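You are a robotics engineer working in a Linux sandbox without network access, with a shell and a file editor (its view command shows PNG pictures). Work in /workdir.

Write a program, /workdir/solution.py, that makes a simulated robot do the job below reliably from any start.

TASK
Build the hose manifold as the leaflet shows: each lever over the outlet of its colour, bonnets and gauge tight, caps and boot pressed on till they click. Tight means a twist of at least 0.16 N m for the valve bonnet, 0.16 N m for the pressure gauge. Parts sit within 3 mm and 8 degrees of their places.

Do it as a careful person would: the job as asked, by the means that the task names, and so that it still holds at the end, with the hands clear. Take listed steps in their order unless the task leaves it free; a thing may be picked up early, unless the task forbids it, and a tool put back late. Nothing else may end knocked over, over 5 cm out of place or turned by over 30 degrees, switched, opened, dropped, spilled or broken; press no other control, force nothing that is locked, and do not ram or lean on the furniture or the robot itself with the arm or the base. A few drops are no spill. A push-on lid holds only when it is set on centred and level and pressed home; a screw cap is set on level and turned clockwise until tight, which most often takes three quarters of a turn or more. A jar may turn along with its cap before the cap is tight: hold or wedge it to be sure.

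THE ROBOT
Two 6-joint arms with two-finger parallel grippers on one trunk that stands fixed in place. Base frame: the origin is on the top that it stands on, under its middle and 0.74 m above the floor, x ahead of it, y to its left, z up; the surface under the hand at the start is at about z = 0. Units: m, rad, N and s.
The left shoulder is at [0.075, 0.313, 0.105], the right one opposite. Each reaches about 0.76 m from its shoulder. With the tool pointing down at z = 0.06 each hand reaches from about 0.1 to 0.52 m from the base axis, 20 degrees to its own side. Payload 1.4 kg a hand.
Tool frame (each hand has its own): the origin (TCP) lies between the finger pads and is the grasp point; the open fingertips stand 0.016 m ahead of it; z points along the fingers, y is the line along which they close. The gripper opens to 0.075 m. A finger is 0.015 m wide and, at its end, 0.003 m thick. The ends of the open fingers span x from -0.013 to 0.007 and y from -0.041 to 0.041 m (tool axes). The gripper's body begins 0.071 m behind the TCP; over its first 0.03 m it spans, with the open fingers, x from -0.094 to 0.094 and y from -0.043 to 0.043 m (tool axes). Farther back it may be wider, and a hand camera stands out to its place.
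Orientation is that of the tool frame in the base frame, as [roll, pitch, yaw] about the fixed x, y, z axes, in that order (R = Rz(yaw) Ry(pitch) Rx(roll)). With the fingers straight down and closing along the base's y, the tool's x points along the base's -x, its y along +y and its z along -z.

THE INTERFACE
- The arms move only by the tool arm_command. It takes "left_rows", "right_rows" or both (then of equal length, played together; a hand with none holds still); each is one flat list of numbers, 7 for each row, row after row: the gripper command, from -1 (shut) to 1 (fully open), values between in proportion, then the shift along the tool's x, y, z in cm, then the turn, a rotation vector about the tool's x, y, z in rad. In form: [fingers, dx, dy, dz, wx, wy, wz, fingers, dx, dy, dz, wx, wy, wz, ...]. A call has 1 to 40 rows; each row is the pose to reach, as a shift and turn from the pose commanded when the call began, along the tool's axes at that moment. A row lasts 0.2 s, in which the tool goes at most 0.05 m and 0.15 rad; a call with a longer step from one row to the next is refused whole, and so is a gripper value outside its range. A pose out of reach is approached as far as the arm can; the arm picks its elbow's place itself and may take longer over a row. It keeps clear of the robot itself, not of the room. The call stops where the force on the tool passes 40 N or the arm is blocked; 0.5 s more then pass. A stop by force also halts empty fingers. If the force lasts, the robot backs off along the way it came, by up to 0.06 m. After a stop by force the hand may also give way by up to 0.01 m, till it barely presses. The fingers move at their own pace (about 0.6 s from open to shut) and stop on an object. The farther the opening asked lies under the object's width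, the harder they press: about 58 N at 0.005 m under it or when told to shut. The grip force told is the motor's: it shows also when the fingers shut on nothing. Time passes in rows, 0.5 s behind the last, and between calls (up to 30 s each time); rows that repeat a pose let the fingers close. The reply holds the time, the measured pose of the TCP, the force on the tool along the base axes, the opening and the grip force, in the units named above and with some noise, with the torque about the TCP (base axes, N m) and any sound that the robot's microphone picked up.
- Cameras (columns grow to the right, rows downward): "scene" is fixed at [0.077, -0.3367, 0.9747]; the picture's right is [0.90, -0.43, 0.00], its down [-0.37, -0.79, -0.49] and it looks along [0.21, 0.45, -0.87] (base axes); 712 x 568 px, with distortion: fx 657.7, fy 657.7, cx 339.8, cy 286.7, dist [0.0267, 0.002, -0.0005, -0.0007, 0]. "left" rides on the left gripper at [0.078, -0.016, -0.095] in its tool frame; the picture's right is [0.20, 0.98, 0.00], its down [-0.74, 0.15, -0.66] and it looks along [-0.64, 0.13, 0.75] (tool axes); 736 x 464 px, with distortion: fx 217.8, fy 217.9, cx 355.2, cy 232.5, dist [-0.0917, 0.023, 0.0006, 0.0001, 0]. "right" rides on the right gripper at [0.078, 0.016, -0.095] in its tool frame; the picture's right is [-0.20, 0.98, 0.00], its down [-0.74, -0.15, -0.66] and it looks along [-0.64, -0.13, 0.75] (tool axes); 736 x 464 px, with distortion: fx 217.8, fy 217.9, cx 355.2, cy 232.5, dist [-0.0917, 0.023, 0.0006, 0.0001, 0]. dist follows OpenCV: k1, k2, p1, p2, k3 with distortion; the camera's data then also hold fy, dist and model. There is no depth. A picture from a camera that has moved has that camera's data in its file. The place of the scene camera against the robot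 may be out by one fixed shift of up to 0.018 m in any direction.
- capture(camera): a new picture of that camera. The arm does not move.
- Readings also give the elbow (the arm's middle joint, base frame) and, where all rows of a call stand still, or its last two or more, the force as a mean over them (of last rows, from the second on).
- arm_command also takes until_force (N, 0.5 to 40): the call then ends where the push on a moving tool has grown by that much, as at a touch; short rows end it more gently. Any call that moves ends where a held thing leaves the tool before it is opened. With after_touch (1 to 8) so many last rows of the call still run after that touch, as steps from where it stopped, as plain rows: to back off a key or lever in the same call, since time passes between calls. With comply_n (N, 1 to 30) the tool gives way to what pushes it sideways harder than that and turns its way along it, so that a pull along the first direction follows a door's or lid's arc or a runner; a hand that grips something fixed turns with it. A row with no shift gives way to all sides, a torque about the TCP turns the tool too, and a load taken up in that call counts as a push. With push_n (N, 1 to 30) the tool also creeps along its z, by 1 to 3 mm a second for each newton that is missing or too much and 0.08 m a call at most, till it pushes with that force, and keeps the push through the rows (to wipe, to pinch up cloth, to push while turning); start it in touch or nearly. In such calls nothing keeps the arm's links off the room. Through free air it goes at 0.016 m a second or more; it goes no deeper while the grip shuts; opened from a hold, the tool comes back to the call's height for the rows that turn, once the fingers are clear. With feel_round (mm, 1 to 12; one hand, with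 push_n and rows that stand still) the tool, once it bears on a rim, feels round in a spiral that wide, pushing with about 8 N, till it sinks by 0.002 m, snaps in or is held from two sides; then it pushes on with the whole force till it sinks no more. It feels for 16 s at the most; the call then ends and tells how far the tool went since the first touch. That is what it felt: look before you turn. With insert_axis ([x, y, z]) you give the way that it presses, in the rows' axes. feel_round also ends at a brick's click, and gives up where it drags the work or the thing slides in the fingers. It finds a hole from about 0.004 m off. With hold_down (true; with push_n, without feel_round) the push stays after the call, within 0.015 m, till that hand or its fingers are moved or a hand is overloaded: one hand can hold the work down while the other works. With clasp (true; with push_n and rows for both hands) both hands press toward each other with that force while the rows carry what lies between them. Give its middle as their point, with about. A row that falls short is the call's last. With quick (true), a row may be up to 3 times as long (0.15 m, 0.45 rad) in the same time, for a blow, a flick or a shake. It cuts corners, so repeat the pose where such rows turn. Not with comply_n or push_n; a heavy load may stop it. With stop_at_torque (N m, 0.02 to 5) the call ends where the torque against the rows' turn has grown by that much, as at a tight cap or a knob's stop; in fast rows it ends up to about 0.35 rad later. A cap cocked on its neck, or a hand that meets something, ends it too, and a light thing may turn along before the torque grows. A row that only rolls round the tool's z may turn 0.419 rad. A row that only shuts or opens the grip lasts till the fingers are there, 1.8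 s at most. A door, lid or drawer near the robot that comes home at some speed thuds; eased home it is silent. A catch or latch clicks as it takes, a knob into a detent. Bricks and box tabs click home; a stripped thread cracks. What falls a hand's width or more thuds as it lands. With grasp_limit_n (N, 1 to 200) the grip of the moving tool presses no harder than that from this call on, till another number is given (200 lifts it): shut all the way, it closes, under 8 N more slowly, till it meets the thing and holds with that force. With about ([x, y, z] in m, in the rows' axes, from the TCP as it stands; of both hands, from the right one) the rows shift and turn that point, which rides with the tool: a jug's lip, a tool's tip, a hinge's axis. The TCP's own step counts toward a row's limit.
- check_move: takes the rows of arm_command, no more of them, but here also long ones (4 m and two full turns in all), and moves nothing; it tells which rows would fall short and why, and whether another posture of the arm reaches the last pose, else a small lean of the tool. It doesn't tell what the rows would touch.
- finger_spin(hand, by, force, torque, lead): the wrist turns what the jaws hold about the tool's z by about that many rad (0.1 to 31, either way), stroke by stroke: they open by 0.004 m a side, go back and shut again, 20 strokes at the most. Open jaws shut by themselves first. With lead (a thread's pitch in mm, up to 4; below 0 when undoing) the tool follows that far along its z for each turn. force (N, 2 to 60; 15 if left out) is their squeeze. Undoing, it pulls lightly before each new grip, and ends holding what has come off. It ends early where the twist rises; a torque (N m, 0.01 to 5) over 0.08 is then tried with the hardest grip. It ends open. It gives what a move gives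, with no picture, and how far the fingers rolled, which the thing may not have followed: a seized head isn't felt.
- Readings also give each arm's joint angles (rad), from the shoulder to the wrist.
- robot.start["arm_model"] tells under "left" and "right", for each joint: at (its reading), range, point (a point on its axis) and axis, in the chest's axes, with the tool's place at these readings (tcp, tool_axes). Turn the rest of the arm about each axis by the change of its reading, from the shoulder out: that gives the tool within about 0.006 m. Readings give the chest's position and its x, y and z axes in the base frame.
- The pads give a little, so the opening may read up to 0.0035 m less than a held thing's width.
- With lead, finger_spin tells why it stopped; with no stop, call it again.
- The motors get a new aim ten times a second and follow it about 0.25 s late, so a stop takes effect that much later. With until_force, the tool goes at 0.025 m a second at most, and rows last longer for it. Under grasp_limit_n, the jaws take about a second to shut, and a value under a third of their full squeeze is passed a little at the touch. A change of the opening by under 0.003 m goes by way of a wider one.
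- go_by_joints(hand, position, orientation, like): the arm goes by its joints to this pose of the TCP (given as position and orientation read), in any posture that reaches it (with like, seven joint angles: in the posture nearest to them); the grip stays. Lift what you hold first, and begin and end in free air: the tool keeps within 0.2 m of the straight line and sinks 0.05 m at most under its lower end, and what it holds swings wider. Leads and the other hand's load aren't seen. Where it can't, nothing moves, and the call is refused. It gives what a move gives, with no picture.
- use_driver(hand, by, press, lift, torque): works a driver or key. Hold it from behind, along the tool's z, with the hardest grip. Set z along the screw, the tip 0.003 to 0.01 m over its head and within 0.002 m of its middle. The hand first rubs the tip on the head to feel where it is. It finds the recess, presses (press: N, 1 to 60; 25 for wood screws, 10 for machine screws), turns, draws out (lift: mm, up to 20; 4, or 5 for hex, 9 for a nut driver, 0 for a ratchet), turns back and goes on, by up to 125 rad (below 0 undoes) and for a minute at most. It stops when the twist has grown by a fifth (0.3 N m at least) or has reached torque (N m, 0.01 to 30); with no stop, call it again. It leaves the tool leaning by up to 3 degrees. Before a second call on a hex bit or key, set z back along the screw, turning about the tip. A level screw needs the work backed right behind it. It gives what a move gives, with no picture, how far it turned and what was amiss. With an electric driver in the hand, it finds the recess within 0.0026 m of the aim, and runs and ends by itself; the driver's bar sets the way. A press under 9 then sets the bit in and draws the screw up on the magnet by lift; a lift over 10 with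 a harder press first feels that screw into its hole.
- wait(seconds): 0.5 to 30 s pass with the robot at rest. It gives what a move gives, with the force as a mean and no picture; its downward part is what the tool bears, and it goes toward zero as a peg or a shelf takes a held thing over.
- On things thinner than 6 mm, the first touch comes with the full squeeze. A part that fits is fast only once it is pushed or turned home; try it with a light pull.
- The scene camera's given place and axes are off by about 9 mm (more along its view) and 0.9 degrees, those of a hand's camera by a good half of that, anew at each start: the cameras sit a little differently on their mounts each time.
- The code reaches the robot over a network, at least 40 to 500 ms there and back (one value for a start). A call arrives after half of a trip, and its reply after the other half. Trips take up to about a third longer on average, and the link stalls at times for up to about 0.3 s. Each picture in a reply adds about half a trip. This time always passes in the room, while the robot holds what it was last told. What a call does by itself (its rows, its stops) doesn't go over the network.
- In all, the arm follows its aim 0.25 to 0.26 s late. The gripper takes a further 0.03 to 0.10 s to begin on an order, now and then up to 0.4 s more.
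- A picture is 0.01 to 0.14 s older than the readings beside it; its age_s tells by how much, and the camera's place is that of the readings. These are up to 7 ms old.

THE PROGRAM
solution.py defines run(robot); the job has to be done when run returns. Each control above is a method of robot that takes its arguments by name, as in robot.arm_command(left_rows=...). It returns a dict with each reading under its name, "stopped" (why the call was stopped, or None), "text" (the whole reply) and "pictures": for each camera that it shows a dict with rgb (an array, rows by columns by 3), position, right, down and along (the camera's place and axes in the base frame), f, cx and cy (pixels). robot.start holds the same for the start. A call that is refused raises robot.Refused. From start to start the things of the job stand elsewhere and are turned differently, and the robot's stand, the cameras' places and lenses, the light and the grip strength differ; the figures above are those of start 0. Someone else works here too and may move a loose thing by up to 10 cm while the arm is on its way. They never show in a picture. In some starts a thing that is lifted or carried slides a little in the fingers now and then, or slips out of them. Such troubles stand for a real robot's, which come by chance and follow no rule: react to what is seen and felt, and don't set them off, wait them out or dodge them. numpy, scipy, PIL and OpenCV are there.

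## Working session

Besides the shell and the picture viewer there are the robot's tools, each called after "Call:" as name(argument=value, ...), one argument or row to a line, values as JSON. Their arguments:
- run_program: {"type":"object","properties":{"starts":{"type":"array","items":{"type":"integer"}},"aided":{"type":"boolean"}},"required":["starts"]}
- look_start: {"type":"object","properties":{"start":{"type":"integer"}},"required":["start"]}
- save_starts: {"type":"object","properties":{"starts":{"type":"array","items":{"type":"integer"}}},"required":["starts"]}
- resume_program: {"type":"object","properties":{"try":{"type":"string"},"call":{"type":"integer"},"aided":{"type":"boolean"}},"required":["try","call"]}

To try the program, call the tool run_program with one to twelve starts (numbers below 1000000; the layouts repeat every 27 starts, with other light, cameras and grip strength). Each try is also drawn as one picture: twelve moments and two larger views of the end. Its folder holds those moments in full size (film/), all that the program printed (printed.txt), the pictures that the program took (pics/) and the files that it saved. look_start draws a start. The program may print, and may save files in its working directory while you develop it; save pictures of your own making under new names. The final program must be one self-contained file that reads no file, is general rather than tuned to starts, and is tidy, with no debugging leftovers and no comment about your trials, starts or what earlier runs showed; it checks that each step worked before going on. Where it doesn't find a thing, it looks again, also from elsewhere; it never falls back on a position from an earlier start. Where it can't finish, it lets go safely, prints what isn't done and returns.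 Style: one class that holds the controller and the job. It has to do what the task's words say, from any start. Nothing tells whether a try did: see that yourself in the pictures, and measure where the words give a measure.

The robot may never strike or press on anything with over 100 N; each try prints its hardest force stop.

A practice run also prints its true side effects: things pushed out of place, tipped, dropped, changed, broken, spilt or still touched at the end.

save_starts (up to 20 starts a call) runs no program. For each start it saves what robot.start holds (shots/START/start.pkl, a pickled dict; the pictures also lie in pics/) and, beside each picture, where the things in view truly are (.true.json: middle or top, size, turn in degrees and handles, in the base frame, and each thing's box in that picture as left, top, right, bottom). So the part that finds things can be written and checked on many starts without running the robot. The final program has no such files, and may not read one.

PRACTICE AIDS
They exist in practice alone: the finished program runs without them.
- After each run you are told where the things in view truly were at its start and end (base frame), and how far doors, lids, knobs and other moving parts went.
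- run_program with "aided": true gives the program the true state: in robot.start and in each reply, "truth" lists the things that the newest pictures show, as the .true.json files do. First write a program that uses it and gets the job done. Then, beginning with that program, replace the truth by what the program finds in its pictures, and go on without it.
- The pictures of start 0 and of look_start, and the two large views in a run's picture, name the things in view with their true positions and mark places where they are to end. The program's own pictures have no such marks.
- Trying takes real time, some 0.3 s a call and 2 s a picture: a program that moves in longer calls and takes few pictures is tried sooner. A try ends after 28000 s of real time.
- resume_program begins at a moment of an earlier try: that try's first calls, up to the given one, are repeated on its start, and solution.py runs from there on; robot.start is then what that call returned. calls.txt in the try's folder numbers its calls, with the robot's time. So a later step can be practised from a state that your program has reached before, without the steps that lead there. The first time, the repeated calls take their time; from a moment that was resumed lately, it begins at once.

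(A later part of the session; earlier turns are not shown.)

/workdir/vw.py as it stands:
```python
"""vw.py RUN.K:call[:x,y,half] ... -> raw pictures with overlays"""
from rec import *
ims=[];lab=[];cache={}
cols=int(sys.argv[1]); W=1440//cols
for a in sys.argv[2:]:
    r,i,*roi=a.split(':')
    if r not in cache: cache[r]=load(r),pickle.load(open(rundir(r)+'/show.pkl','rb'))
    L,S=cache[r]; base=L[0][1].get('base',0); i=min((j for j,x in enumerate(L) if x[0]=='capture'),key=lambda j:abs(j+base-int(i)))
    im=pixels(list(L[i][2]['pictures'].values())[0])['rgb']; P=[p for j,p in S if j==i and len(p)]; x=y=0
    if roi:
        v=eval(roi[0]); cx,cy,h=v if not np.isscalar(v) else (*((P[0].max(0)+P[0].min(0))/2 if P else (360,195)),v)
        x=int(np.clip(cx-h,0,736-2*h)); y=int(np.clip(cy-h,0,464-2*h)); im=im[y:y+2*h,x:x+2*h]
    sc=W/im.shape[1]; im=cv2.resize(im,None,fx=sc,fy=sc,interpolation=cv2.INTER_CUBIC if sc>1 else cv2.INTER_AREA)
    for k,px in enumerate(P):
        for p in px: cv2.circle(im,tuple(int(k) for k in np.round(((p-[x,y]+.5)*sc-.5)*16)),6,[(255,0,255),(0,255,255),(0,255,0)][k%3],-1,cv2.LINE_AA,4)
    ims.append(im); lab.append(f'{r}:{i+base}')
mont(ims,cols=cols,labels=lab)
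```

```bash
cd /workdir; for k in 5 7 12 20; do echo "#### $k"; grep -E "=====|pick|put down|turn over|STEP|forced|TROUBLE|CRASH|side view False|FAILED|search|gone|Error|>>|SLID|END|NEAREST" runs/042_start$k/out.txt | cut -c1-130; done
```

```text
#### 5
65 ===== blue lever blue t=146 real=190
68    STEP 6.57 0.31 0.80 [49.5 -121.5 79.6]
68 pick blue lever right [442.3 -81.3 7.5] yaw 42 tilt 10 skew 0 room 14 relay
81 put down blue lever [260.0 -80.0 0.0] 0 [0.0 0.0 1000.0]
92    STEP 6.08 0.56 0.48 [56.4 -124.4 83.9]
94    STEP 5.95 0.43 0.49 [23.6 115.9 80.3]
94    forced
94 pick blue lever left [230.0 -30.2 7.5] yaw 1 tilt 10 skew 0 room 32 relay
107 put down blue lever [140.0 620.0 0.0] -90 [0.0 0.0 1000.0]
115 pick blue lever left [81.5 630.6 7.5] yaw -100 tilt -32 skew 0 room 20 relay
128 turn over [250.0 -29.2 0.0] 10.0
129 put down blue lever [250.0 -29.2 0.0] -180 [0.0 0.0 1000.0]
140    STEP 7.94 0.62 0.63 [61.0 -118.7 84.2]
142    STEP 8.47 0.51 0.58 [28.2 119.8 83.8]
142 pick blue lever left [280.9 -82.5 7.5] yaw -0 tilt 10 skew 0 room 21 relay
154 put down blue lever [140.0 620.0 0.0] -90 [0.0 0.0 1000.0]
163 pick blue lever left [79.3 630.8 7.5] yaw -101 tilt -32 skew 0 room 20 relay
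178 turn over [250.0 -29.2 0.0] 10.0
179 put down blue lever [250.0 -29.2 0.0] -180 [0.0 0.0 1000.0]
190    STEP 5.82 0.52 0.51 [51.0 -121.9 80.1]
192    STEP 6.39 0.46 0.55 [21.0 120.7 86.9]
192 pick blue lever left [281.5 -83.8 7.5] yaw -0 tilt 10 skew 0 room 21 relay
204 put down blue lever [140.0 620.0 0.0] -60 [0.0 0.0 1000.0]
213 pick blue lever left [81.7 598.5 7.5] yaw -70 tilt 10 skew 0 room 56 direct
224 put down blue lever [140.0 620.0 0.0] 0 [0.0 0.0 1000.0]
232 ===== yellow lever yellow t=576 real=449
232 pick yellow lever right [510.2 -168.8 7.5] yaw 12 tilt 10 skew 0 room 26 relay
244 put down yellow lever [120.0 40.0 0.0] 0 [0.0 0.0 1000.0]
257    STEP 5.92 0.52 0.66 [53.7 -121.0 88.7]
259    STEP 6.17 0.58 0.70 [84.2 112.1 89.4]
259    forced
259 pick yellow lever left [105.9 95.9 7.5] yaw 0 tilt 10 skew 0 room 22 relay
273 put down yellow lever [240.0 620.0 0.0] -90 [0.0 0.0 1000.0]
282 pick yellow lever left [184.6 648.7 7.5] yaw -100 tilt -32 skew 0 room 20 relay
294 turn over [250.0 -29.2 0.0] 10.0
295 put down yellow lever [250.0 -29.2 0.0] -180 [0.0 0.0 1000.0]
306    STEP 7.85 0.71 0.69 [47.6 -122.0 82.7]
308    STEP 7.42 0.45 0.59 [21.4 118.3 82.7]
308 pick yellow lever left [278.9 -82.8 7.5] yaw 0 tilt 10 skew 0 room 22 relay
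320 put down yellow lever [240.0 620.0 0.0] -90 [0.0 0.0 1000.0]
329 pick yellow lever left [185.1 646.9 7.5] yaw -100 tilt -32 skew 0 room 20 relay
343 turn over [250.0 -29.2 0.0] 10.0
344 put down yellow lever [250.0 -29.2 0.0] -180 [0.0 0.0 1000.0]
355    STEP 6.04 0.70 0.58 [53.9 -123.5 87.6]
357    STEP 6.09 0.48 0.53 [20.9 117.5 86.4]
357 pick yellow lever left [278.1 -82.4 7.5] yaw 0 tilt 10 skew 0 room 23 relay
369 put down yellow lever [240.0 620.0 0.0] 60 [0.0 0.0 1000.0]
378 pick yellow lever left [267.9 565.2 7.5] yaw 69 tilt 10 skew 0 room 37 direct
390 put down yellow lever [240.0 620.0 0.0] 0 [0.0 0.0 1000.0]
401 END [] t=973 real=703
#### 7
65 ===== blue lever blue t=124 real=173
68    STEP 6.35 0.65 0.62 [20.5 128.3 87.0]
68    forced
68 pick blue lever right [496.1 32.0 7.5] yaw 38 tilt 28 skew 0 room 13 relay
92 TROUBLE the fingers did not get hold of the blue lever
94 pick blue lever left [495.8 32.2 7.5] yaw -47 tilt 19 skew 24 room 12 relay
99    gone
99 pick blue lever left [508.8 55.6 7.5] yaw -52 tilt 19 skew 24 room 11 relay
112 put down blue lever [140.0 620.0 0.0] -90 [0.0 0.0 1000.0]
121 pick blue lever left [81.2 629.1 7.5] yaw -100 tilt -32 skew 0 room 20 relay
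132    gone
132 pick blue lever left [105.2 729.6 7.5] yaw -122 tilt -32 skew 0 room 20 relay
145 turn over [250.0 -29.2 0.0] 10.0
146 put down blue lever [250.0 -29.2 0.0] -180 [0.0 0.0 1000.0]
157    STEP 7.20 0.60 0.59 [64.0 -121.1 81.6]
159    STEP 7.83 0.52 0.44 [29.8 125.3 87.7]
159 pick blue lever left [279.7 -83.7 7.5] yaw 0 tilt 10 skew 0 room 36 relay
171 put down blue lever [140.0 620.0 0.0] -90 [0.0 0.0 1000.0]
180 pick blue lever left [82.6 632.2 7.5] yaw -100 tilt -32 skew 0 room 20 relay
192 turn over [250.0 -29.2 0.0] 10.0
193 put down blue lever [250.0 -29.2 0.0] -180 [0.0 0.0 1000.0]
205    STEP 5.37 0.58 0.65 [57.5 -134.1 84.9]
207    STEP 6.33 0.49 0.37 [11.1 120.5 86.3]
207 pick blue lever left [278.2 -84.7 7.5] yaw 0 tilt 10 skew 0 room 37 relay
221 put down blue lever [140.0 620.0 0.0] -60 [0.0 0.0 1000.0]
230 pick blue lever left [80.3 599.3 7.5] yaw -70 tilt 10 skew 0 room 56 direct
242 put down blue lever [140.0 620.0 0.0] 0 [0.0 0.0 1000.0]
251 ===== green lever green t=528 real=426
253    STEP 6.50 0.63 0.62 [16.1 129.5 86.4]
253    forced
253 pick green lever left [397.0 124.8 7.5] yaw -112 tilt -29 skew 0 room 12 relay
266 turn over [343.2 94.2 0.0] 11.3
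267 put down green lever [343.2 94.2 0.0] -180 [0.0 0.0 1000.0]
274    >> heard: thud
277    STEP 7.22 0.68 0.44 [57.2 -133.0 85.8]
279    STEP 8.32 0.53 0.47 [12.8 122.3 87.5]
279 pick green lever left [392.6 59.6 7.5] yaw -0 tilt 10 skew 0 room 33 relay
293     SLID
293 put down green lever [320.0 100.0 0.0] -90 [0.0 0.0 1000.0]
301 pick green lever left [353.4 149.4 7.5] yaw -100 tilt -32 skew 0 room 13 relay
316 turn over [343.2 94.2 0.0] 11.3
317 put down green lever [343.2 94.2 0.0] -180 [0.0 0.0 1000.0]
327    STEP 5.13 0.51 0.51 [54.1 -131.7 89.2]
329    side view False
329 pick green lever left [394.0 58.1 7.5] yaw -0 tilt 10 skew 0 room 34 relay
342 put down green lever [320.0 100.0 0.0] -60 [0.0 0.0 1000.0]
351 pick green lever left [323.1 162.0 7.5] yaw -70 tilt 10 skew 0 room 13 direct
364 put down green lever [140.0 -40.0 0.0] 0 [0.0 0.0 1000.0]
375 END [] t=768 real=578
#### 12
65 ===== blue lever blue t=142 real=193
65 pick blue lever right [424.1 -191.4 7.5] yaw -19 tilt 10 skew 0 room 30 relay
77 put down blue lever [260.0 20.0 0.0] 0 [0.0 0.0 1000.0]
88    STEP 6.23 0.59 0.45 [55.0 -130.1 84.7]
90    STEP 5.97 0.56 0.45 [22.4 126.5 84.0]
90    forced
90 pick blue lever left [223.8 67.6 7.5] yaw 0 tilt 10 skew 0 room 35 relay
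103 put down blue lever [140.0 620.0 0.0] -90 [0.0 0.0 1000.0]
111 pick blue lever left [80.1 634.1 7.5] yaw -101 tilt -29 skew 0 room 7 relay
123 turn over [311.7 57.0 0.0] 6.5
124 put down blue lever [311.7 57.0 0.0] -180 [0.0 0.0 1000.0]
135    STEP 7.83 0.61 0.66 [57.8 -128.9 86.6]
137    STEP 7.90 0.49 0.51 [15.4 125.4 86.1]
137 pick blue lever left [354.5 14.4 7.5] yaw 0 tilt 10 skew 0 room 28 relay
148 put down blue lever [140.0 620.0 0.0] -90 [0.0 0.0 1000.0]
157 pick blue lever left [81.8 631.6 7.5] yaw -100 tilt -29 skew 0 room 7 relay
172 turn over [311.7 57.0 0.0] 6.5
173 put down blue lever [311.7 57.0 0.0] -180 [0.0 0.0 1000.0]
184    STEP 5.63 0.46 0.53 [56.3 -132.6 86.8]
186    STEP 6.24 0.44 0.59 [13.8 125.9 88.1]
186 pick blue lever left [353.5 14.0 7.5] yaw 0 tilt 10 skew 0 room 27 relay
199 put down blue lever [140.0 620.0 0.0] -60 [0.0 0.0 1000.0]
209 pick blue lever left [82.0 600.2 7.5] yaw -70 tilt 10 skew 0 room 49 direct
221 put down blue lever [140.0 620.0 0.0] 0 [0.0 0.0 1000.0]
230 ===== green lever green t=535 real=432
230       NEAREST [-0.2 -3.4 0.8 25.1 1.0 -1.0]
230       NEAREST [-0.7 -5.0 -0.6 25.2 1.4 1.1]
230       NEAREST [-0.4 -3.7 0.6 25.1 0.7 -0.6]
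230       NEAREST [-0.7 -4.5 -0.4 25.4 0.3 0.9]
230       NEAREST [-0.8 -5.6 -0.3 25.5 1.5 0.3]
230       NEAREST [-0.4 -3.7 -0.1 26.2 -1.0 -0.3]
230       NEAREST [-0.6 -5.2 -0.1 25.5 1.8 -0.1]
230       NEAREST [-0.4 -3.9 -0.1 26.1 -0.3 -0.3]
230       NEAREST [0.1 -1.8 1.6 24.7 0.4 -2.5]
230       NEAREST [-0.7 -6.0 -0.9 23.4 3.7 1.3]
230       NEAREST [-0.3 -2.6 1.1 24.8 -0.4 -1.0]
230       NEAREST [-1.5 -7.0 -1.5 23.6 2.8 2.7]
230       NEAREST [-0.0 -0.1 -0.0 24.8 -9.8 0.6]
230       NEAREST [-0.0 -0.1 -0.0 24.8 -9.8 0.6]
230       NEAREST [-0.2 -0.5 -0.0 25.2 -8.4 1.4]
230       NEAREST [-0.2 -0.5 -0.0 25.2 -8.4 1.4]
231       NEAREST [-0.5 -2.6 1.3 25.2 -1.6 1.7]
231       NEAREST [-1.4 -6.9 -1.1 23.8 1.2 5.0]
231       NEAREST [-0.6 -2.9 1.2 25.2 -1.9 2.1]
231       NEAREST [-1.6 -7.3 -1.4 23.9 1.0 5.4]
231       NEAREST [-1.0 -4.8 0.3 25.6 -0.9 3.2]
231       NEAREST [-1.0 -4.6 -0.3 26.0 -2.4 3.8]
231       NEAREST [-0.8 -4.5 0.5 25.5 -0.6 2.8]
231       NEAREST [-1.0 -5.0 -0.4 25.8 -1.6 3.9]
231       NEAREST [-0.2 -1.3 2.0 24.9 -2.1 0.7]
231       NEAREST [-0.9 -5.3 -0.4 23.3 1.1 4.0]
231       NEAREST [-0.5 -1.9 1.7 24.9 -3.1 1.5]
231       NEAREST [-1.7 -6.3 -1.0 23.4 0.2 5.3]
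231       NEAREST [0.5 -4.6 1.7 30.0 -3.4 -5.4]
231       NEAREST [-0.8 -3.8 -0.0 26.9 -4.3 2.4]
231       NEAREST [-0.9 -6.5 -0.4 25.8 0.6 3.4]
231       NEAREST [-0.7 -4.3 -0.1 26.7 -2.2 2.8]
232       NEAREST [-1.0 -3.9 0.5 25.3 1.0 5.2]
232       NEAREST [-1.2 -4.5 -0.5 25.7 0.4 6.3]
232       NEAREST [-1.2 -4.2 0.3 25.4 0.7 5.7]
232       NEAREST [0.4 -7.4 0.4 22.7 1.0 -0.5]
232       NEAREST [-1.5 -6.0 -0.6 25.6 1.6 6.6]
232       NEAREST [-0.9 -3.0 0.0 27.0 -1.7 4.5]
232       NEAREST [-1.3 -5.7 -0.4 25.5 1.8 6.1]
232       NEAREST [-0.9 -3.3 -0.0 26.9 -1.0 4.6]
232       NEAREST [-0.7 -2.5 1.3 25.1 0.5 3.8]
232       NEAREST [-1.5 -6.7 -1.3 23.1 3.2 7.3]
232       NEAREST [-1.1 -3.2 0.9 25.2 -0.3 5.2]
232       NEAREST [-2.3 -7.6 -1.9 23.4 2.4 8.7]
232       NEAREST [2.1 7.8 0.8 22.2 -12.4 -7.9]
232       NEAREST [-0.6 -1.9 0.1 27.7 -3.3 2.6]
232       NEAREST [-0.8 -4.0 -0.2 27.1 -0.1 4.4]
232       NEAREST [-0.6 -2.8 0.1 27.5 -1.3 3.2]
233       NEAREST [-0.5 -2.9 1.1 24.9 -2.8 1.7]
233       NEAREST [-0.9 -5.6 -0.2 23.9 -0.6 2.0]
233       NEAREST [-0.6 -2.9 1.2 24.9 -3.3 1.4]
233       NEAREST [-1.1 -6.0 -0.5 23.9 -1.0 2.4]
233       NEAREST [-0.5 -3.5 1.2 25.5 -3.0 0.2]
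233       NEAREST [-1.5 -8.5 -1.6 24.2 -0.1 3.5]
233       NEAREST [-0.4 -3.6 1.1 25.4 -2.4 0.5]
233       NEAREST [-1.2 -8.1 -1.4 24.2 0.2 3.1]
233       NEAREST [-0.6 -2.5 1.1 24.3 -2.8 2.9]
233       NEAREST [-0.5 -3.8 0.6 23.3 -0.8 1.0]
233       NEAREST [-0.6 -2.3 1.3 24.4 -4.3 2.2]
233       NEAREST [-1.1 -5.0 -0.1 23.4 -1.7 2.3]
233       NEAREST [-0.8 -2.0 -0.0 24.5 -10.3 4.9]
233       NEAREST [-1.0 -4.9 -0.1 26.2 -4.8 2.1]
233       NEAREST [-0.5 -5.3 0.5 25.9 -1.3 0.6]
233       NEAREST [-0.7 -5.2 -0.1 26.0 -2.8 2.2]
234       NEAREST [-1.6 -5.0 -0.3 25.3 3.8 9.0]
234       NEAREST [-1.1 -2.4 0.2 27.1 1.3 7.0]
234       NEAREST [-1.8 -5.3 -0.5 25.3 3.6 9.5]
234       NEAREST [-1.1 -2.1 0.2 27.3 0.7 6.9]
234       NEAREST [-0.9 -1.5 0.0 27.9 0.2 6.5]
234       NEAREST [-0.8 -1.2 0.3 28.0 0.1 5.6]
234       NEAREST [-1.0 -2.3 -0.1 27.5 1.2 6.9]
234       NEAREST [-0.8 -1.5 0.3 27.8 0.6 5.7]
234       NEAREST [-1.2 -3.7 0.6 25.0 3.4 7.6]
234       NEAREST [0.6 -6.2 0.6 21.7 2.2 -0.4]
234       NEAREST [0.3 -1.4 2.7 23.9 0.3 -1.6]
234       NEAREST [0.2 -5.9 0.6 21.6 0.4 -0.3]
234       NEAREST [1.8 7.0 0.9 22.0 -11.6 -5.8]
234       NEAREST [1.2 3.1 0.0 23.6 -8.8 -5.6]
234       NEAREST [-0.3 0.6 0.1 28.3 -0.8 3.6]
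234       NEAREST [-0.4 -0.5 0.2 28.2 0.4 3.9]
235       NEAREST [-1.3 -5.3 -0.2 20.1 -5.2 6.3]
235       NEAREST [0.0 0.0 0.0 0.0 -0.0 0.0]
235       NEAREST [0.0 0.0 -0.0 0.0 -0.0 0.0]
235       NEAREST [-0.0 0.0 0.0 0.0 -0.0 0.0]
235       NEAREST [-1.6 -6.1 -0.2 21.1 -5.6 6.7]
235       NEAREST [-0.0 0.0 0.0 0.0 -0.0 0.0]
235       NEAREST [-1.4 -6.0 -0.2 21.0 -5.1 6.6]
235       NEAREST [-0.0 0.0 0.0 0.0 -0.0 0.0]
235       NEAREST [-1.1 -4.6 -0.2 19.2 -4.7 6.0]
235       NEAREST [0.0 0.0 0.0 0.0 -0.0 0.0]
235       NEAREST [-0.0 0.0 0.0 0.0 -0.0 0.0]
235       NEAREST [-0.0 0.0 0.0 0.0 -0.0 0.0]
235       NEAREST [-0.0 0.0 0.0 0.0 -0.0 0.0]
235       NEAREST [-0.0 0.0 0.0 0.0 -0.0 0.0]
235       NEAREST [-1.3 -6.8 -0.2 21.9 -4.4 6.8]
235       NEAREST [-0.0 0.0 0.0 0.0 -0.0 0.0]
236       NEAREST [-1.2 -4.9 -0.2 18.9 -4.7 5.7]
236       NEAREST [-0.0 0.0 0.0 0.0 -0.0 0.0]
236       NEAREST [-0.0 0.0 0.0 0.0 -0.0 0.0]
236       NEAREST [0.0 0.0 0.0 0.0 -0.0 0.0]
236       NEAREST [-0.0 0.0 0.0 0.0 -0.0 0.0]
236       NEAREST [-0.0 0.0 0.0 0.0 -0.0 0.0]
236       NEAREST [-1.3 -5.7 -0.2 19.8 -4.7 6.0]
236       NEAREST [-0.0 0.0 0.0 0.0 -0.0 0.0]
236       NEAREST [-1.0 -4.3 -0.2 18.0 -4.3 5.4]
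236       NEAREST [0.0 0.0 0.0 0.0 -0.0 0.0]
236       NEAREST [0.0 0.0 -0.0 0.0 -0.0 0.0]
236       NEAREST [0.0 0.0 0.0 0.0 -0.0 0.0]
236       NEAREST [-0.0 0.0 0.0 0.0 -0.0 0.0]
236       NEAREST [-0.0 0.0 0.0 0.0 -0.0 0.0]
236       NEAREST [-1.2 -6.5 -0.2 20.6 -4.1 6.2]
236       NEAREST [-0.0 0.0 0.0 0.0 -0.0 0.0]
237       NEAREST [-0.9 -5.5 -0.2 22.0 -3.5 2.7]
237       NEAREST [-0.0 0.0 0.0 0.0 -0.0 0.0]
237       NEAREST [-0.0 0.0 0.0 0.0 -0.0 0.0]
237       NEAREST [-0.0 0.0 0.0 0.0 -0.0 0.0]
237       NEAREST [-0.0 0.0 0.0 0.0 -0.0 0.0]
237       NEAREST [-0.0 0.0 0.0 0.0 -0.0 0.0]
237       NEAREST [-1.0 -6.3 -0.2 22.9 -3.6 2.8]
237       NEAREST [-0.0 0.0 0.0 0.0 -0.0 0.0]
237       NEAREST [-0.7 -4.8 -0.2 21.1 -2.8 2.6]
237       NEAREST [-0.0 0.0 0.0 0.0 -0.0 0.0]
237       NEAREST [-0.0 0.0 0.0 0.0 -0.0 0.0]
237       NEAREST [-0.0 0.0 0.0 0.0 -0.0 0.0]
237       NEAREST [-0.0 0.0 0.0 0.0 -0.0 0.0]
237       NEAREST [-0.0 0.0 0.0 0.0 -0.0 0.0]
237       NEAREST [-0.9 -7.2 -0.2 23.7 -3.1 2.9]
237       NEAREST [-0.0 0.0 0.0 0.0 -0.0 0.0]
238       NEAREST [-0.0 0.0 0.0 0.0 -0.0 0.0]
238       NEAREST [-0.0 0.0 0.0 0.0 -0.0 0.0]
238       NEAREST [-0.0 0.0 0.0 0.0 -0.0 0.0]
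238       NEAREST [-0.0 0.0 0.0 0.0 -0.0 0.0]
238       NEAREST [-0.0 0.0 0.0 0.0 -0.0 0.0]
238       NEAREST [-0.0 0.0 0.0 0.0 -0.0 0.0]
238       NEAREST [-1.0 -6.2 -0.2 22.3 -3.5 2.8]
238       NEAREST [-0.0 0.0 0.0 0.0 -0.0 0.0]
238       NEAREST [-0.7 -4.7 -0.2 20.5 -2.8 2.5]
238       NEAREST [-0.0 0.0 0.0 0.0 -0.0 0.0]
238       NEAREST [-0.0 0.0 0.0 0.0 -0.0 0.0]
238       NEAREST [-0.0 0.0 0.0 0.0 -0.0 0.0]
238       NEAREST [-0.0 0.0 0.0 0.0 -0.0 0.0]
238       NEAREST [0.0 0.0 0.0 0.0 -0.0 0.0]
238       NEAREST [-0.9 -7.1 -0.2 23.1 -3.0 2.9]
238       NEAREST [-0.0 0.0 0.0 0.0 -0.0 0.0]
239       NEAREST [-0.0 0.0 0.0 0.0 -0.0 0.0]
239       NEAREST [-0.0 0.0 0.0 0.0 -0.0 0.0]
239       NEAREST [-0.0 0.0 0.0 0.0 -0.0 0.0]
239       NEAREST [0.0 0.0 0.0 0.0 -0.0 0.0]
239       NEAREST [-0.0 0.0 0.0 0.0 -0.0 0.0]
239       NEAREST [-0.0 0.0 0.0 0.0 -0.0 0.0]
239       NEAREST [-0.0 0.0 0.0 0.0 -0.0 0.0]
239       NEAREST [0.0 0.0 0.0 0.0 -0.0 0.0]
239       NEAREST [-0.0 0.0 0.0 0.0 -0.0 0.0]
239       NEAREST [-0.0 0.0 0.0 0.0 -0.0 0.0]
239       NEAREST [0.0 0.0 0.0 0.0 -0.0 0.0]
239       NEAREST [-0.0 0.0 0.0 0.0 -0.0 0.0]
239       NEAREST [0.0 0.0 0.0 0.0 -0.0 0.0]
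239       NEAREST [-0.0 0.0 0.0 0.0 -0.0 0.0]
239       NEAREST [-0.9 -6.9 -0.1 22.6 -2.9 2.6]
239       NEAREST [-0.0 0.0 0.0 0.0 -0.0 0.0]
240       NEAREST [-1.0 -5.2 0.1 25.1 13.0 5.8]
240       NEAREST [-1.0 -5.1 -0.1 24.9 13.3 6.0]
240       NEAREST [-1.2 -5.2 0.1 25.3 12.8 6.1]
240       NEAREST [-1.2 -5.1 -0.1 25.0 13.1 6.4]
240       NEAREST [-1.2 -4.6 0.2 25.1 14.3 7.3]
240       NEAREST [-1.2 -4.4 -0.0 24.8 14.7 7.5]
240       NEAREST [-1.0 -4.5 0.2 24.9 14.5 6.9]
240       NEAREST [-1.1 -4.4 -0.0 24.6 14.8 7.2]
240       NEAREST [-0.8 -5.9 0.1 25.0 11.2 4.2]
240       NEAREST [-0.9 -5.9 -0.1 24.8 11.6 4.5]
240       NEAREST [0.0 0.0 0.0 0.0 -0.0 0.0]
240       NEAREST [0.0 0.0 0.0 0.0 -0.0 0.0]
240       NEAREST [-1.3 -4.0 0.2 25.1 15.4 8.7]
240       NEAREST [-1.3 -3.8 -0.0 24.7 15.7 9.0]
240       NEAREST [-1.0 -4.0 0.2 24.5 16.0 7.7]
240       NEAREST [-1.0 -3.8 -0.0 24.1 16.3 8.0]
242       NEAREST [-1.0 -5.2 0.1 24.2 13.0 5.4]
242       NEAREST [-1.0 -5.1 -0.1 24.0 13.3 5.7]
242       NEAREST [-1.1 -5.2 0.1 24.4 12.8 5.8]
242       NEAREST [-1.1 -5.1 -0.1 24.2 13.2 6.0]
242       NEAREST [-1.1 -4.6 0.1 24.3 14.3 6.8]
242       NEAREST [-1.1 -4.4 -0.0 24.0 14.7 7.1]
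242       NEAREST [-1.0 -4.5 0.1 24.1 14.5 6.5]
242       NEAREST [-1.0 -4.4 -0.0 23.8 14.9 6.7]
242       NEAREST [-0.8 -5.8 0.1 24.1 11.3 3.9]
242       NEAREST [-0.8 -5.8 -0.1 23.9 11.7 4.2]
242       NEAREST [-1.3 -5.9 0.1 24.6 10.8 5.1]
242       NEAREST [-0.0 0.0 0.0 0.0 -0.0 0.0]
242       NEAREST [-1.2 -4.0 0.2 24.2 15.4 8.2]
242       NEAREST [-1.3 -3.8 -0.0 23.8 15.8 8.5]
242       NEAREST [-0.9 -4.0 0.2 23.6 16.0 7.1]
242       NEAREST [-0.9 -3.8 -0.0 23.3 16.3 7.4]
244       NEAREST [-0.9 -5.1 0.1 23.3 13.0 5.0]
244       NEAREST [-1.0 -5.0 -0.1 23.1 13.3 5.3]
244       NEAREST [-1.1 -5.1 0.1 23.5 12.8 5.4]
244       NEAREST [-1.1 -5.0 -0.1 23.3 13.2 5.7]
244       NEAREST [-1.1 -4.5 0.1 23.4 14.3 6.4]
244       NEAREST [-1.1 -4.4 -0.1 23.1 14.7 6.6]
244       NEAREST [-1.0 -4.5 0.1 23.2 14.5 6.0]
244       NEAREST [-1.0 -4.4 -0.0 22.9 14.8 6.3]
244       NEAREST [-0.8 -5.8 0.1 23.2 11.3 3.6]
244       NEAREST [-0.8 -5.7 -0.1 23.0 11.7 3.9]
244       NEAREST [-1.2 -5.8 0.1 23.7 10.9 4.8]
244       NEAREST [-0.4 -3.8 -0.0 20.9 -15.6 -0.7]
244       NEAREST [-1.2 -4.1 0.2 23.4 15.4 7.7]
244       NEAREST [-1.2 -3.9 -0.0 23.0 15.8 8.0]
244       NEAREST [-0.9 -4.0 0.2 22.8 16.0 6.6]
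244       NEAREST [-0.9 -3.8 -0.0 22.4 16.3 6.9]
246       NEAREST [-0.9 -5.1 0.1 22.5 13.0 4.6]
246       NEAREST [-0.9 -5.0 -0.1 22.2 13.3 4.9]
246       NEAREST [-1.0 -5.1 0.1 22.6 12.8 5.0]
246       NEAREST [-1.0 -5.0 -0.1 22.4 13.2 5.3]
246       NEAREST [-1.0 -4.5 0.1 22.5 14.3 5.9]
246       NEAREST [-1.0 -4.4 -0.1 22.2 14.7 6.2]
246       NEAREST [-0.9 -4.5 0.1 22.3 14.5 5.6]
246       NEAREST [-0.9 -4.4 -0.1 22.0 14.8 5.8]
246       NEAREST [-0.7 -5.7 0.1 22.3 11.3 3.3]
246       NEAREST [-0.7 -5.7 -0.1 22.1 11.7 3.5]
246       NEAREST [-1.2 -5.7 0.1 22.8 10.9 4.5]
246       NEAREST [-0.5 -4.1 -0.0 20.1 -15.4 -0.1]
246       NEAREST [-1.2 -4.1 0.1 22.5 15.4 7.2]
246       NEAREST [-1.2 -3.9 -0.1 22.1 15.8 7.5]
246       NEAREST [-0.8 -4.0 0.2 22.0 15.9 6.1]
246       NEAREST [0.2 -3.0 0.0 20.0 -17.9 -3.7]
249 pick green lever right [49.4 152.1 7.5] yaw 0 tilt 7 skew 0 room 5 relay
252 TROUBLE the arm was stopped on its way
254       NEAREST [-0.2 -3.4 0.8 25.1 1.0 -1.0]
254       NEAREST [-0.7 -5.0 -0.6 25.2 1.4 1.1]
254       NEAREST [-0.4 -3.7 0.6 25.1 0.7 -0.6]
254       NEAREST [-0.7 -4.5 -0.4 25.4 0.3 0.9]
254       NEAREST [-0.8 -5.6 -0.3 25.5 1.5 0.3]
254       NEAREST [-0.4 -3.7 -0.1 26.2 -1.0 -0.3]
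254       NEAREST [-0.6 -5.2 -0.1 25.5 1.8 -0.1]
254       NEAREST [-0.4 -3.9 -0.1 26.1 -0.3 -0.3]
254       NEAREST [0.1 -1.8 1.6 24.7 0.4 -2.5]
254       NEAREST [-0.7 -6.0 -0.9 23.4 3.7 1.3]
254       NEAREST [-0.3 -2.6 1.1 24.8 -0.4 -1.0]
254       NEAREST [-1.5 -7.0 -1.5 23.6 2.8 2.7]
254       NEAREST [-0.0 -0.1 -0.0 24.8 -9.8 0.6]
254       NEAREST [-0.0 -0.1 -0.0 24.8 -9.8 0.6]
254       NEAREST [-0.2 -0.5 -0.0 25.2 -8.4 1.4]
254       NEAREST [-0.2 -0.5 -0.0 25.2 -8.4 1.4]
255       NEAREST [-0.5 -2.6 1.3 25.2 -1.6 1.7]
255       NEAREST [-1.4 -6.9 -1.1 23.8 1.2 5.0]
255       NEAREST [-0.6 -2.9 1.2 25.2 -1.9 2.1]
255       NEAREST [-1.6 -7.3 -1.4 23.9 1.0 5.4]
255       NEAREST [-1.0 -4.8 0.3 25.6 -0.9 3.2]
255       NEAREST [-1.0 -4.6 -0.3 26.0 -2.4 3.8]
255       NEAREST [-0.8 -4.5 0.5 25.5 -0.6 2.8]
255       NEAREST [-1.0 -5.0 -0.4 25.8 -1.6 3.9]
255       NEAREST [-0.2 -1.3 2.0 24.9 -2.1 0.6]
255       NEAREST [-0.9 -5.3 -0.4 23.3 1.1 4.0]
255       NEAREST [-0.5 -1.9 1.7 24.9 -3.1 1.5]
255       NEAREST [-1.7 -6.3 -1.0 23.4 0.2 5.3]
255       NEAREST [-1.7 -7.7 -1.0 25.9 -0.3 4.5]
255       NEAREST [-0.8 -3.8 -0.0 26.9 -4.3 2.4]
255       NEAREST [-0.9 -6.5 -0.4 25.8 0.6 3.4]
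255       NEAREST [-0.7 -4.3 -0.1 26.7 -2.2 2.8]
256       NEAREST [-1.0 -3.9 0.5 25.3 1.0 5.2]
256       NEAREST [-1.9 -8.2 -2.0 23.6 3.4 8.2]
256       NEAREST [-1.2 -4.2 0.3 25.4 0.7 5.7]
256       NEAREST [-2.2 -8.5 -2.2 23.7 3.2 8.7]
256       NEAREST [-1.5 -6.0 -0.6 25.6 1.6 6.6]
256       NEAREST [-0.9 -3.0 0.0 27.0 -1.7 4.5]
256       NEAREST [-1.3 -5.7 -0.4 25.5 1.8 6.1]
256       NEAREST [-0.9 -3.3 -0.0 26.9 -1.0 4.6]
256       NEAREST [-0.7 -2.5 1.3 25.1 0.5 3.8]
256       NEAREST [-1.5 -6.7 -1.3 23.1 3.2 7.3]
256       NEAREST [0.0 0.0 0.0 0.0 0.0 -0.0]
256       NEAREST [-2.3 -7.6 -1.9 23.4 2.4 8.7]
256       NEAREST [0.0 0.0 0.0 0.0 0.0 -0.0]
256       NEAREST [-0.6 -1.9 0.1 27.7 -3.3 2.6]
256       NEAREST [-0.8 -4.0 -0.3 27.1 -0.1 4.4]
256       NEAREST [-0.6 -2.8 0.1 27.5 -1.3 3.2]
257       NEAREST [-0.5 -2.9 1.1 24.9 -2.8 1.7]
257       NEAREST [-0.9 -5.6 -0.2 23.9 -0.6 2.0]
257       NEAREST [-0.6 -2.9 1.2 24.9 -3.3 1.4]
257       NEAREST [-1.1 -6.0 -0.5 23.9 -1.0 2.4]
257       NEAREST [-0.5 -3.5 1.2 25.5 -3.0 0.2]
257       NEAREST [-1.5 -8.5 -1.6 24.2 -0.1 3.5]
257       NEAREST [-0.4 -3.6 1.1 25.4 -2.4 0.5]
257       NEAREST [-1.2 -8.1 -1.4 24.2 0.2 3.1]
257       NEAREST [-0.6 -2.5 1.1 24.3 -2.8 2.9]
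257       NEAREST [-0.5 -3.8 0.6 23.3 -0.8 1.0]
257       NEAREST [-0.6 -2.3 1.3 24.4 -4.3 2.2]
257       NEAREST [-1.1 -5.0 -0.1 23.4 -1.7 2.3]
257       NEAREST [-1.2 -6.6 -0.1 25.8 -2.3 1.6]
257       NEAREST [-0.8 -2.0 -0.0 24.5 -10.3 4.9]
257       NEAREST [-0.8 -2.1 -0.0 24.5 -8.8 5.5]
257       NEAREST [-0.8 -2.1 -0.0 24.5 -8.8 5.5]
258       NEAREST [0.0 0.0 0.0 0.0 0.0 -0.0]
258       NEAREST [0.0 0.0 0.0 0.0 0.0 -0.0]
258       NEAREST [0.0 0.0 0.0 0.0 -0.0 -0.0]
258       NEAREST [0.0 0.0 0.0 0.0 0.0 -0.0]
258       NEAREST [0.0 0.0 0.0 0.0 0.0 -0.0]
258       NEAREST [0.0 0.0 0.0 0.0 0.0 -0.0]
258       NEAREST [0.0 0.0 0.0 0.0 0.0 -0.0]
258       NEAREST [-0.8 -1.5 0.3 27.8 0.6 5.7]
258       NEAREST [0.0 0.0 0.0 0.0 0.0 -0.0]
258       NEAREST [-2.0 -8.0 -2.1 22.8 5.6 10.8]
258       NEAREST [0.0 0.0 0.0 0.0 0.0 -0.0]
258       NEAREST [0.0 0.0 0.0 0.0 0.0 -0.0]
258       NEAREST [0.0 0.0 0.0 0.0 0.0 -0.0]
258       NEAREST [0.0 0.0 0.0 0.0 0.0 -0.0]
258       NEAREST [0.0 0.0 0.0 0.0 0.0 -0.0]
258       NEAREST [-0.4 -0.5 0.2 28.2 0.4 3.9]
260       NEAREST [-0.0 0.0 0.0 0.0 -0.0 0.0]
260       NEAREST [-0.0 0.0 0.0 0.0 -0.0 0.0]
302 pick green lever right [49.4 152.1 7.5] yaw 12 tilt 13 skew 12 room 6 relay
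321 put down green lever [240.0 20.0 0.0] 0 [0.0 0.0 1000.0]
332    STEP 6.44 0.47 0.43 [53.1 -129.8 88.3]
334    STEP 6.68 0.52 0.44 [14.7 126.3 87.4]
334    forced
334 pick green lever left [207.5 67.7 7.5] yaw 0 tilt 10 skew 0 room 43 relay
346 put down green lever [260.0 40.0 0.0] -90 [0.0 0.0 1000.0]
354 pick green lever left [307.2 79.1 7.5] yaw -101 tilt -32 skew 0 room 18 relay
368 turn over [311.7 57.0 0.0] 6.5
369 put down green lever [311.7 57.0 0.0] -180 [0.0 0.0 1000.0]
380    STEP 7.99 0.58 0.64 [61.7 -129.6 89.0]
382    STEP 7.88 0.52 0.65 [23.5 125.0 86.3]
382 pick green lever left [354.5 13.9 7.5] yaw 0 tilt 10 skew 0 room 28 relay
394 put down green lever [260.0 40.0 0.0] -90 [0.0 0.0 1000.0]
402 pick green lever left [304.4 78.8 7.5] yaw -100 tilt -32 skew 0 room 17 relay
415 turn over [311.7 57.0 0.0] 6.5
416 put down green lever [311.7 57.0 0.0] -180 [0.0 0.0 1000.0]
423    >> heard: thud
426    STEP 5.17 0.50 0.53 [53.0 -129.9 89.6]
428    STEP 6.10 0.44 0.46 [10.9 125.3 88.0]
428 pick green lever left [354.8 14.2 7.5] yaw 0 tilt 10 skew 0 room 28 relay
441 put down green lever [260.0 40.0 0.0] -60 [0.0 0.0 1000.0]
449 pick green lever left [280.4 98.5 7.5] yaw -70 tilt 10 skew 0 room 13 direct
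460 put down green lever [260.0 40.0 0.0] 0 [0.0 0.0 1000.0]
471 END [] t=986 real=827
#### 20
65 ===== green lever green t=127 real=187
68    STEP 5.64 0.50 0.64 [52.2 -108.8 78.6]
68    forced
68 pick green lever left [428.2 -43.1 7.5] yaw -31 tilt 13 skew 0 room 12 relay
88 put down green lever [100.0 640.0 0.0] -90 [0.0 0.0 1000.0]
96 pick green lever left [39.1 643.6 7.5] yaw -100 tilt -29 skew 0 room 5 relay
111 turn over [280.0 681.2 0.0] 7.8
112 put down green lever [280.0 681.2 0.0] -180 [0.0 0.0 1000.0]
122    side view False
124    side view False
124 pick green lever left [309.7 731.8 7.5] yaw 0 tilt 10 skew 0 room 4 relay
128    STEP 6.82 0.53 0.57 [45.4 -107.7 81.7]
130    STEP 7.74 0.64 0.46 [-29.2 89.2 80.7]
130 pick green lever left [316.2 721.4 7.5] yaw -68 tilt 16 skew -48 room 11 relay
145 put down green lever [100.0 620.0 0.0] -90 [0.0 0.0 1000.0]
153 pick green lever left [40.4 623.7 7.5] yaw -101 tilt -29 skew 0 room 7 relay
155 pick green lever left [41.7 622.4 7.5] yaw 80 tilt -32 skew 0 room 20 relay
169 turn over [280.0 681.2 0.0] 7.6
170 put down green lever [280.0 681.2 0.0] -180 [0.0 0.0 1000.0]
177    >> heard: thud
180    STEP 5.92 0.55 0.70 [16.6 -110.0 76.2]
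182    STEP 7.30 0.60 0.53 [-11.7 99.5 78.2]
182 pick green lever left [310.3 735.3 7.5] yaw -0 tilt 10 skew 0 room 4 relay
194 put down green lever [120.0 620.0 0.0] -60 [0.0 0.0 1000.0]
202 pick green lever left [59.9 598.4 7.5] yaw -71 tilt 10 skew 0 room 17 direct
214 put down green lever [140.0 -20.0 0.0] 0 [0.0 0.0 1000.0]
223 ===== blue lever blue t=464 real=402
223 pick blue lever right [531.3 -88.5 7.5] yaw 18 tilt 16 skew 0 room 11 relay
247     SLID
247 put down blue lever [280.0 -140.0 0.0] 0 [0.0 0.0 1000.0]
259    STEP 5.68 0.42 0.59 [80.7 -103.7 82.3]
261    STEP 5.58 0.50 0.40 [24.5 106.8 86.0]
261    forced
261 pick blue lever left [251.6 -86.4 7.5] yaw 0 tilt 13 skew 0 room 17 relay
274 put down blue lever [100.0 620.0 0.0] -90 [0.0 0.0 1000.0]
283 pick blue lever left [38.4 625.0 7.5] yaw -101 tilt -29 skew 0 room 7 relay
297 turn over [280.0 681.2 0.0] 7.9
298 put down blue lever [280.0 681.2 0.0] -180 [0.0 0.0 1000.0]
309    STEP 4.67 0.39 0.45 [28.5 -109.2 80.1]
311    STEP 7.95 0.54 0.38 [-1.3 103.6 82.0]
311 pick blue lever left [309.2 734.6 7.5] yaw -0 tilt 10 skew 0 room 5 relay
328 put down blue lever [120.0 620.0 0.0] -60 [0.0 0.0 1000.0]
339    STEP 6.25 0.52 0.50 [24.6 111.6 83.6]
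339 pick blue lever left [60.4 596.4 7.5] yaw -71 tilt 10 skew 0 room 16 direct
353 put down blue lever [100.0 660.0 0.0] 0 [0.0 0.0 1000.0]
364 END [] t=729 real=563
```

```bash
cd /workdir; export OMP_NUM_THREADS=1 OPENBLAS_NUM_THREADS=1; sed -i '/NEAREST/d' src/c_motion.py; grep -A1 "STEP" runs/042_start20/out.txt | grep -v "^--" | cut -c1-90 | tail -22; grep -v NEAREST runs/042_start12/out.txt | awk '$1>=249 && $1<=254' | cut -c1-200; python3 vw.py 4 42.20:122:80 42.20:128:70 42.20:130:70 42.20:180:70 42.20:182:70 42.20:309:70 42.20:311:70 42.20:339:70
```

```text
68    STEP 5.64 0.50 0.64 [52.2 -108.8 78.6]
68     TRUTH lever [0.426, -0.02, 0.008] 15 0 [0.0, 0.016]
128    STEP 6.82 0.53 0.57 [45.4 -107.7 81.7]
128     TRUTH lever [0.31, 0.704, 0.008] -52 180 [0.0, 0.016]
130    STEP 7.74 0.64 0.46 [-29.2 89.2 80.7]
130     TRUTH lever [0.31, 0.704, 0.008] -52 180 [0.0, 0.016]
180    STEP 5.92 0.55 0.70 [16.6 -110.0 76.2]
180     TRUTH lever [0.31, 0.714, 0.008] 149 0 [0.0, 0.016]
182    STEP 7.30 0.60 0.53 [-11.7 99.5 78.2]
182     TRUTH lever [0.31, 0.714, 0.008] 149 0 [0.0, 0.016]
259    STEP 5.68 0.42 0.59 [80.7 -103.7 82.3]
259     TRUTH lever [0.269, -0.107, 0.008] -153 0 [0.0, 0.016]
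261    STEP 5.58 0.50 0.40 [24.5 106.8 86.0]
261     TRUTH lever [0.269, -0.107, 0.008] -153 0 [0.0, 0.016]
309    STEP 4.67 0.39 0.45 [28.5 -109.2 80.1]
309     TRUTH lever [0.305, 0.708, 0.008] -30 180 [0.0, 0.016]
311    STEP 7.95 0.54 0.38 [-1.3 103.6 82.0]
311     TRUTH lever [0.305, 0.708, 0.008] -30 180 [0.0, 0.016]
339    STEP 6.25 0.52 0.50 [24.6 111.6 83.6]
339     TRUTH lever [0.092, 0.604, 0.008] 109 180 [0.0, 0.016]
249       check 32 right hand would fall short: row 28 (row 28: the arm would meet the robot's body; short by
249 pick green lever right [49.4 152.1 7.5] yaw 0 tilt 7 skew 0 room 5 relay
252 TROUBLE the arm was stopped on its way
```

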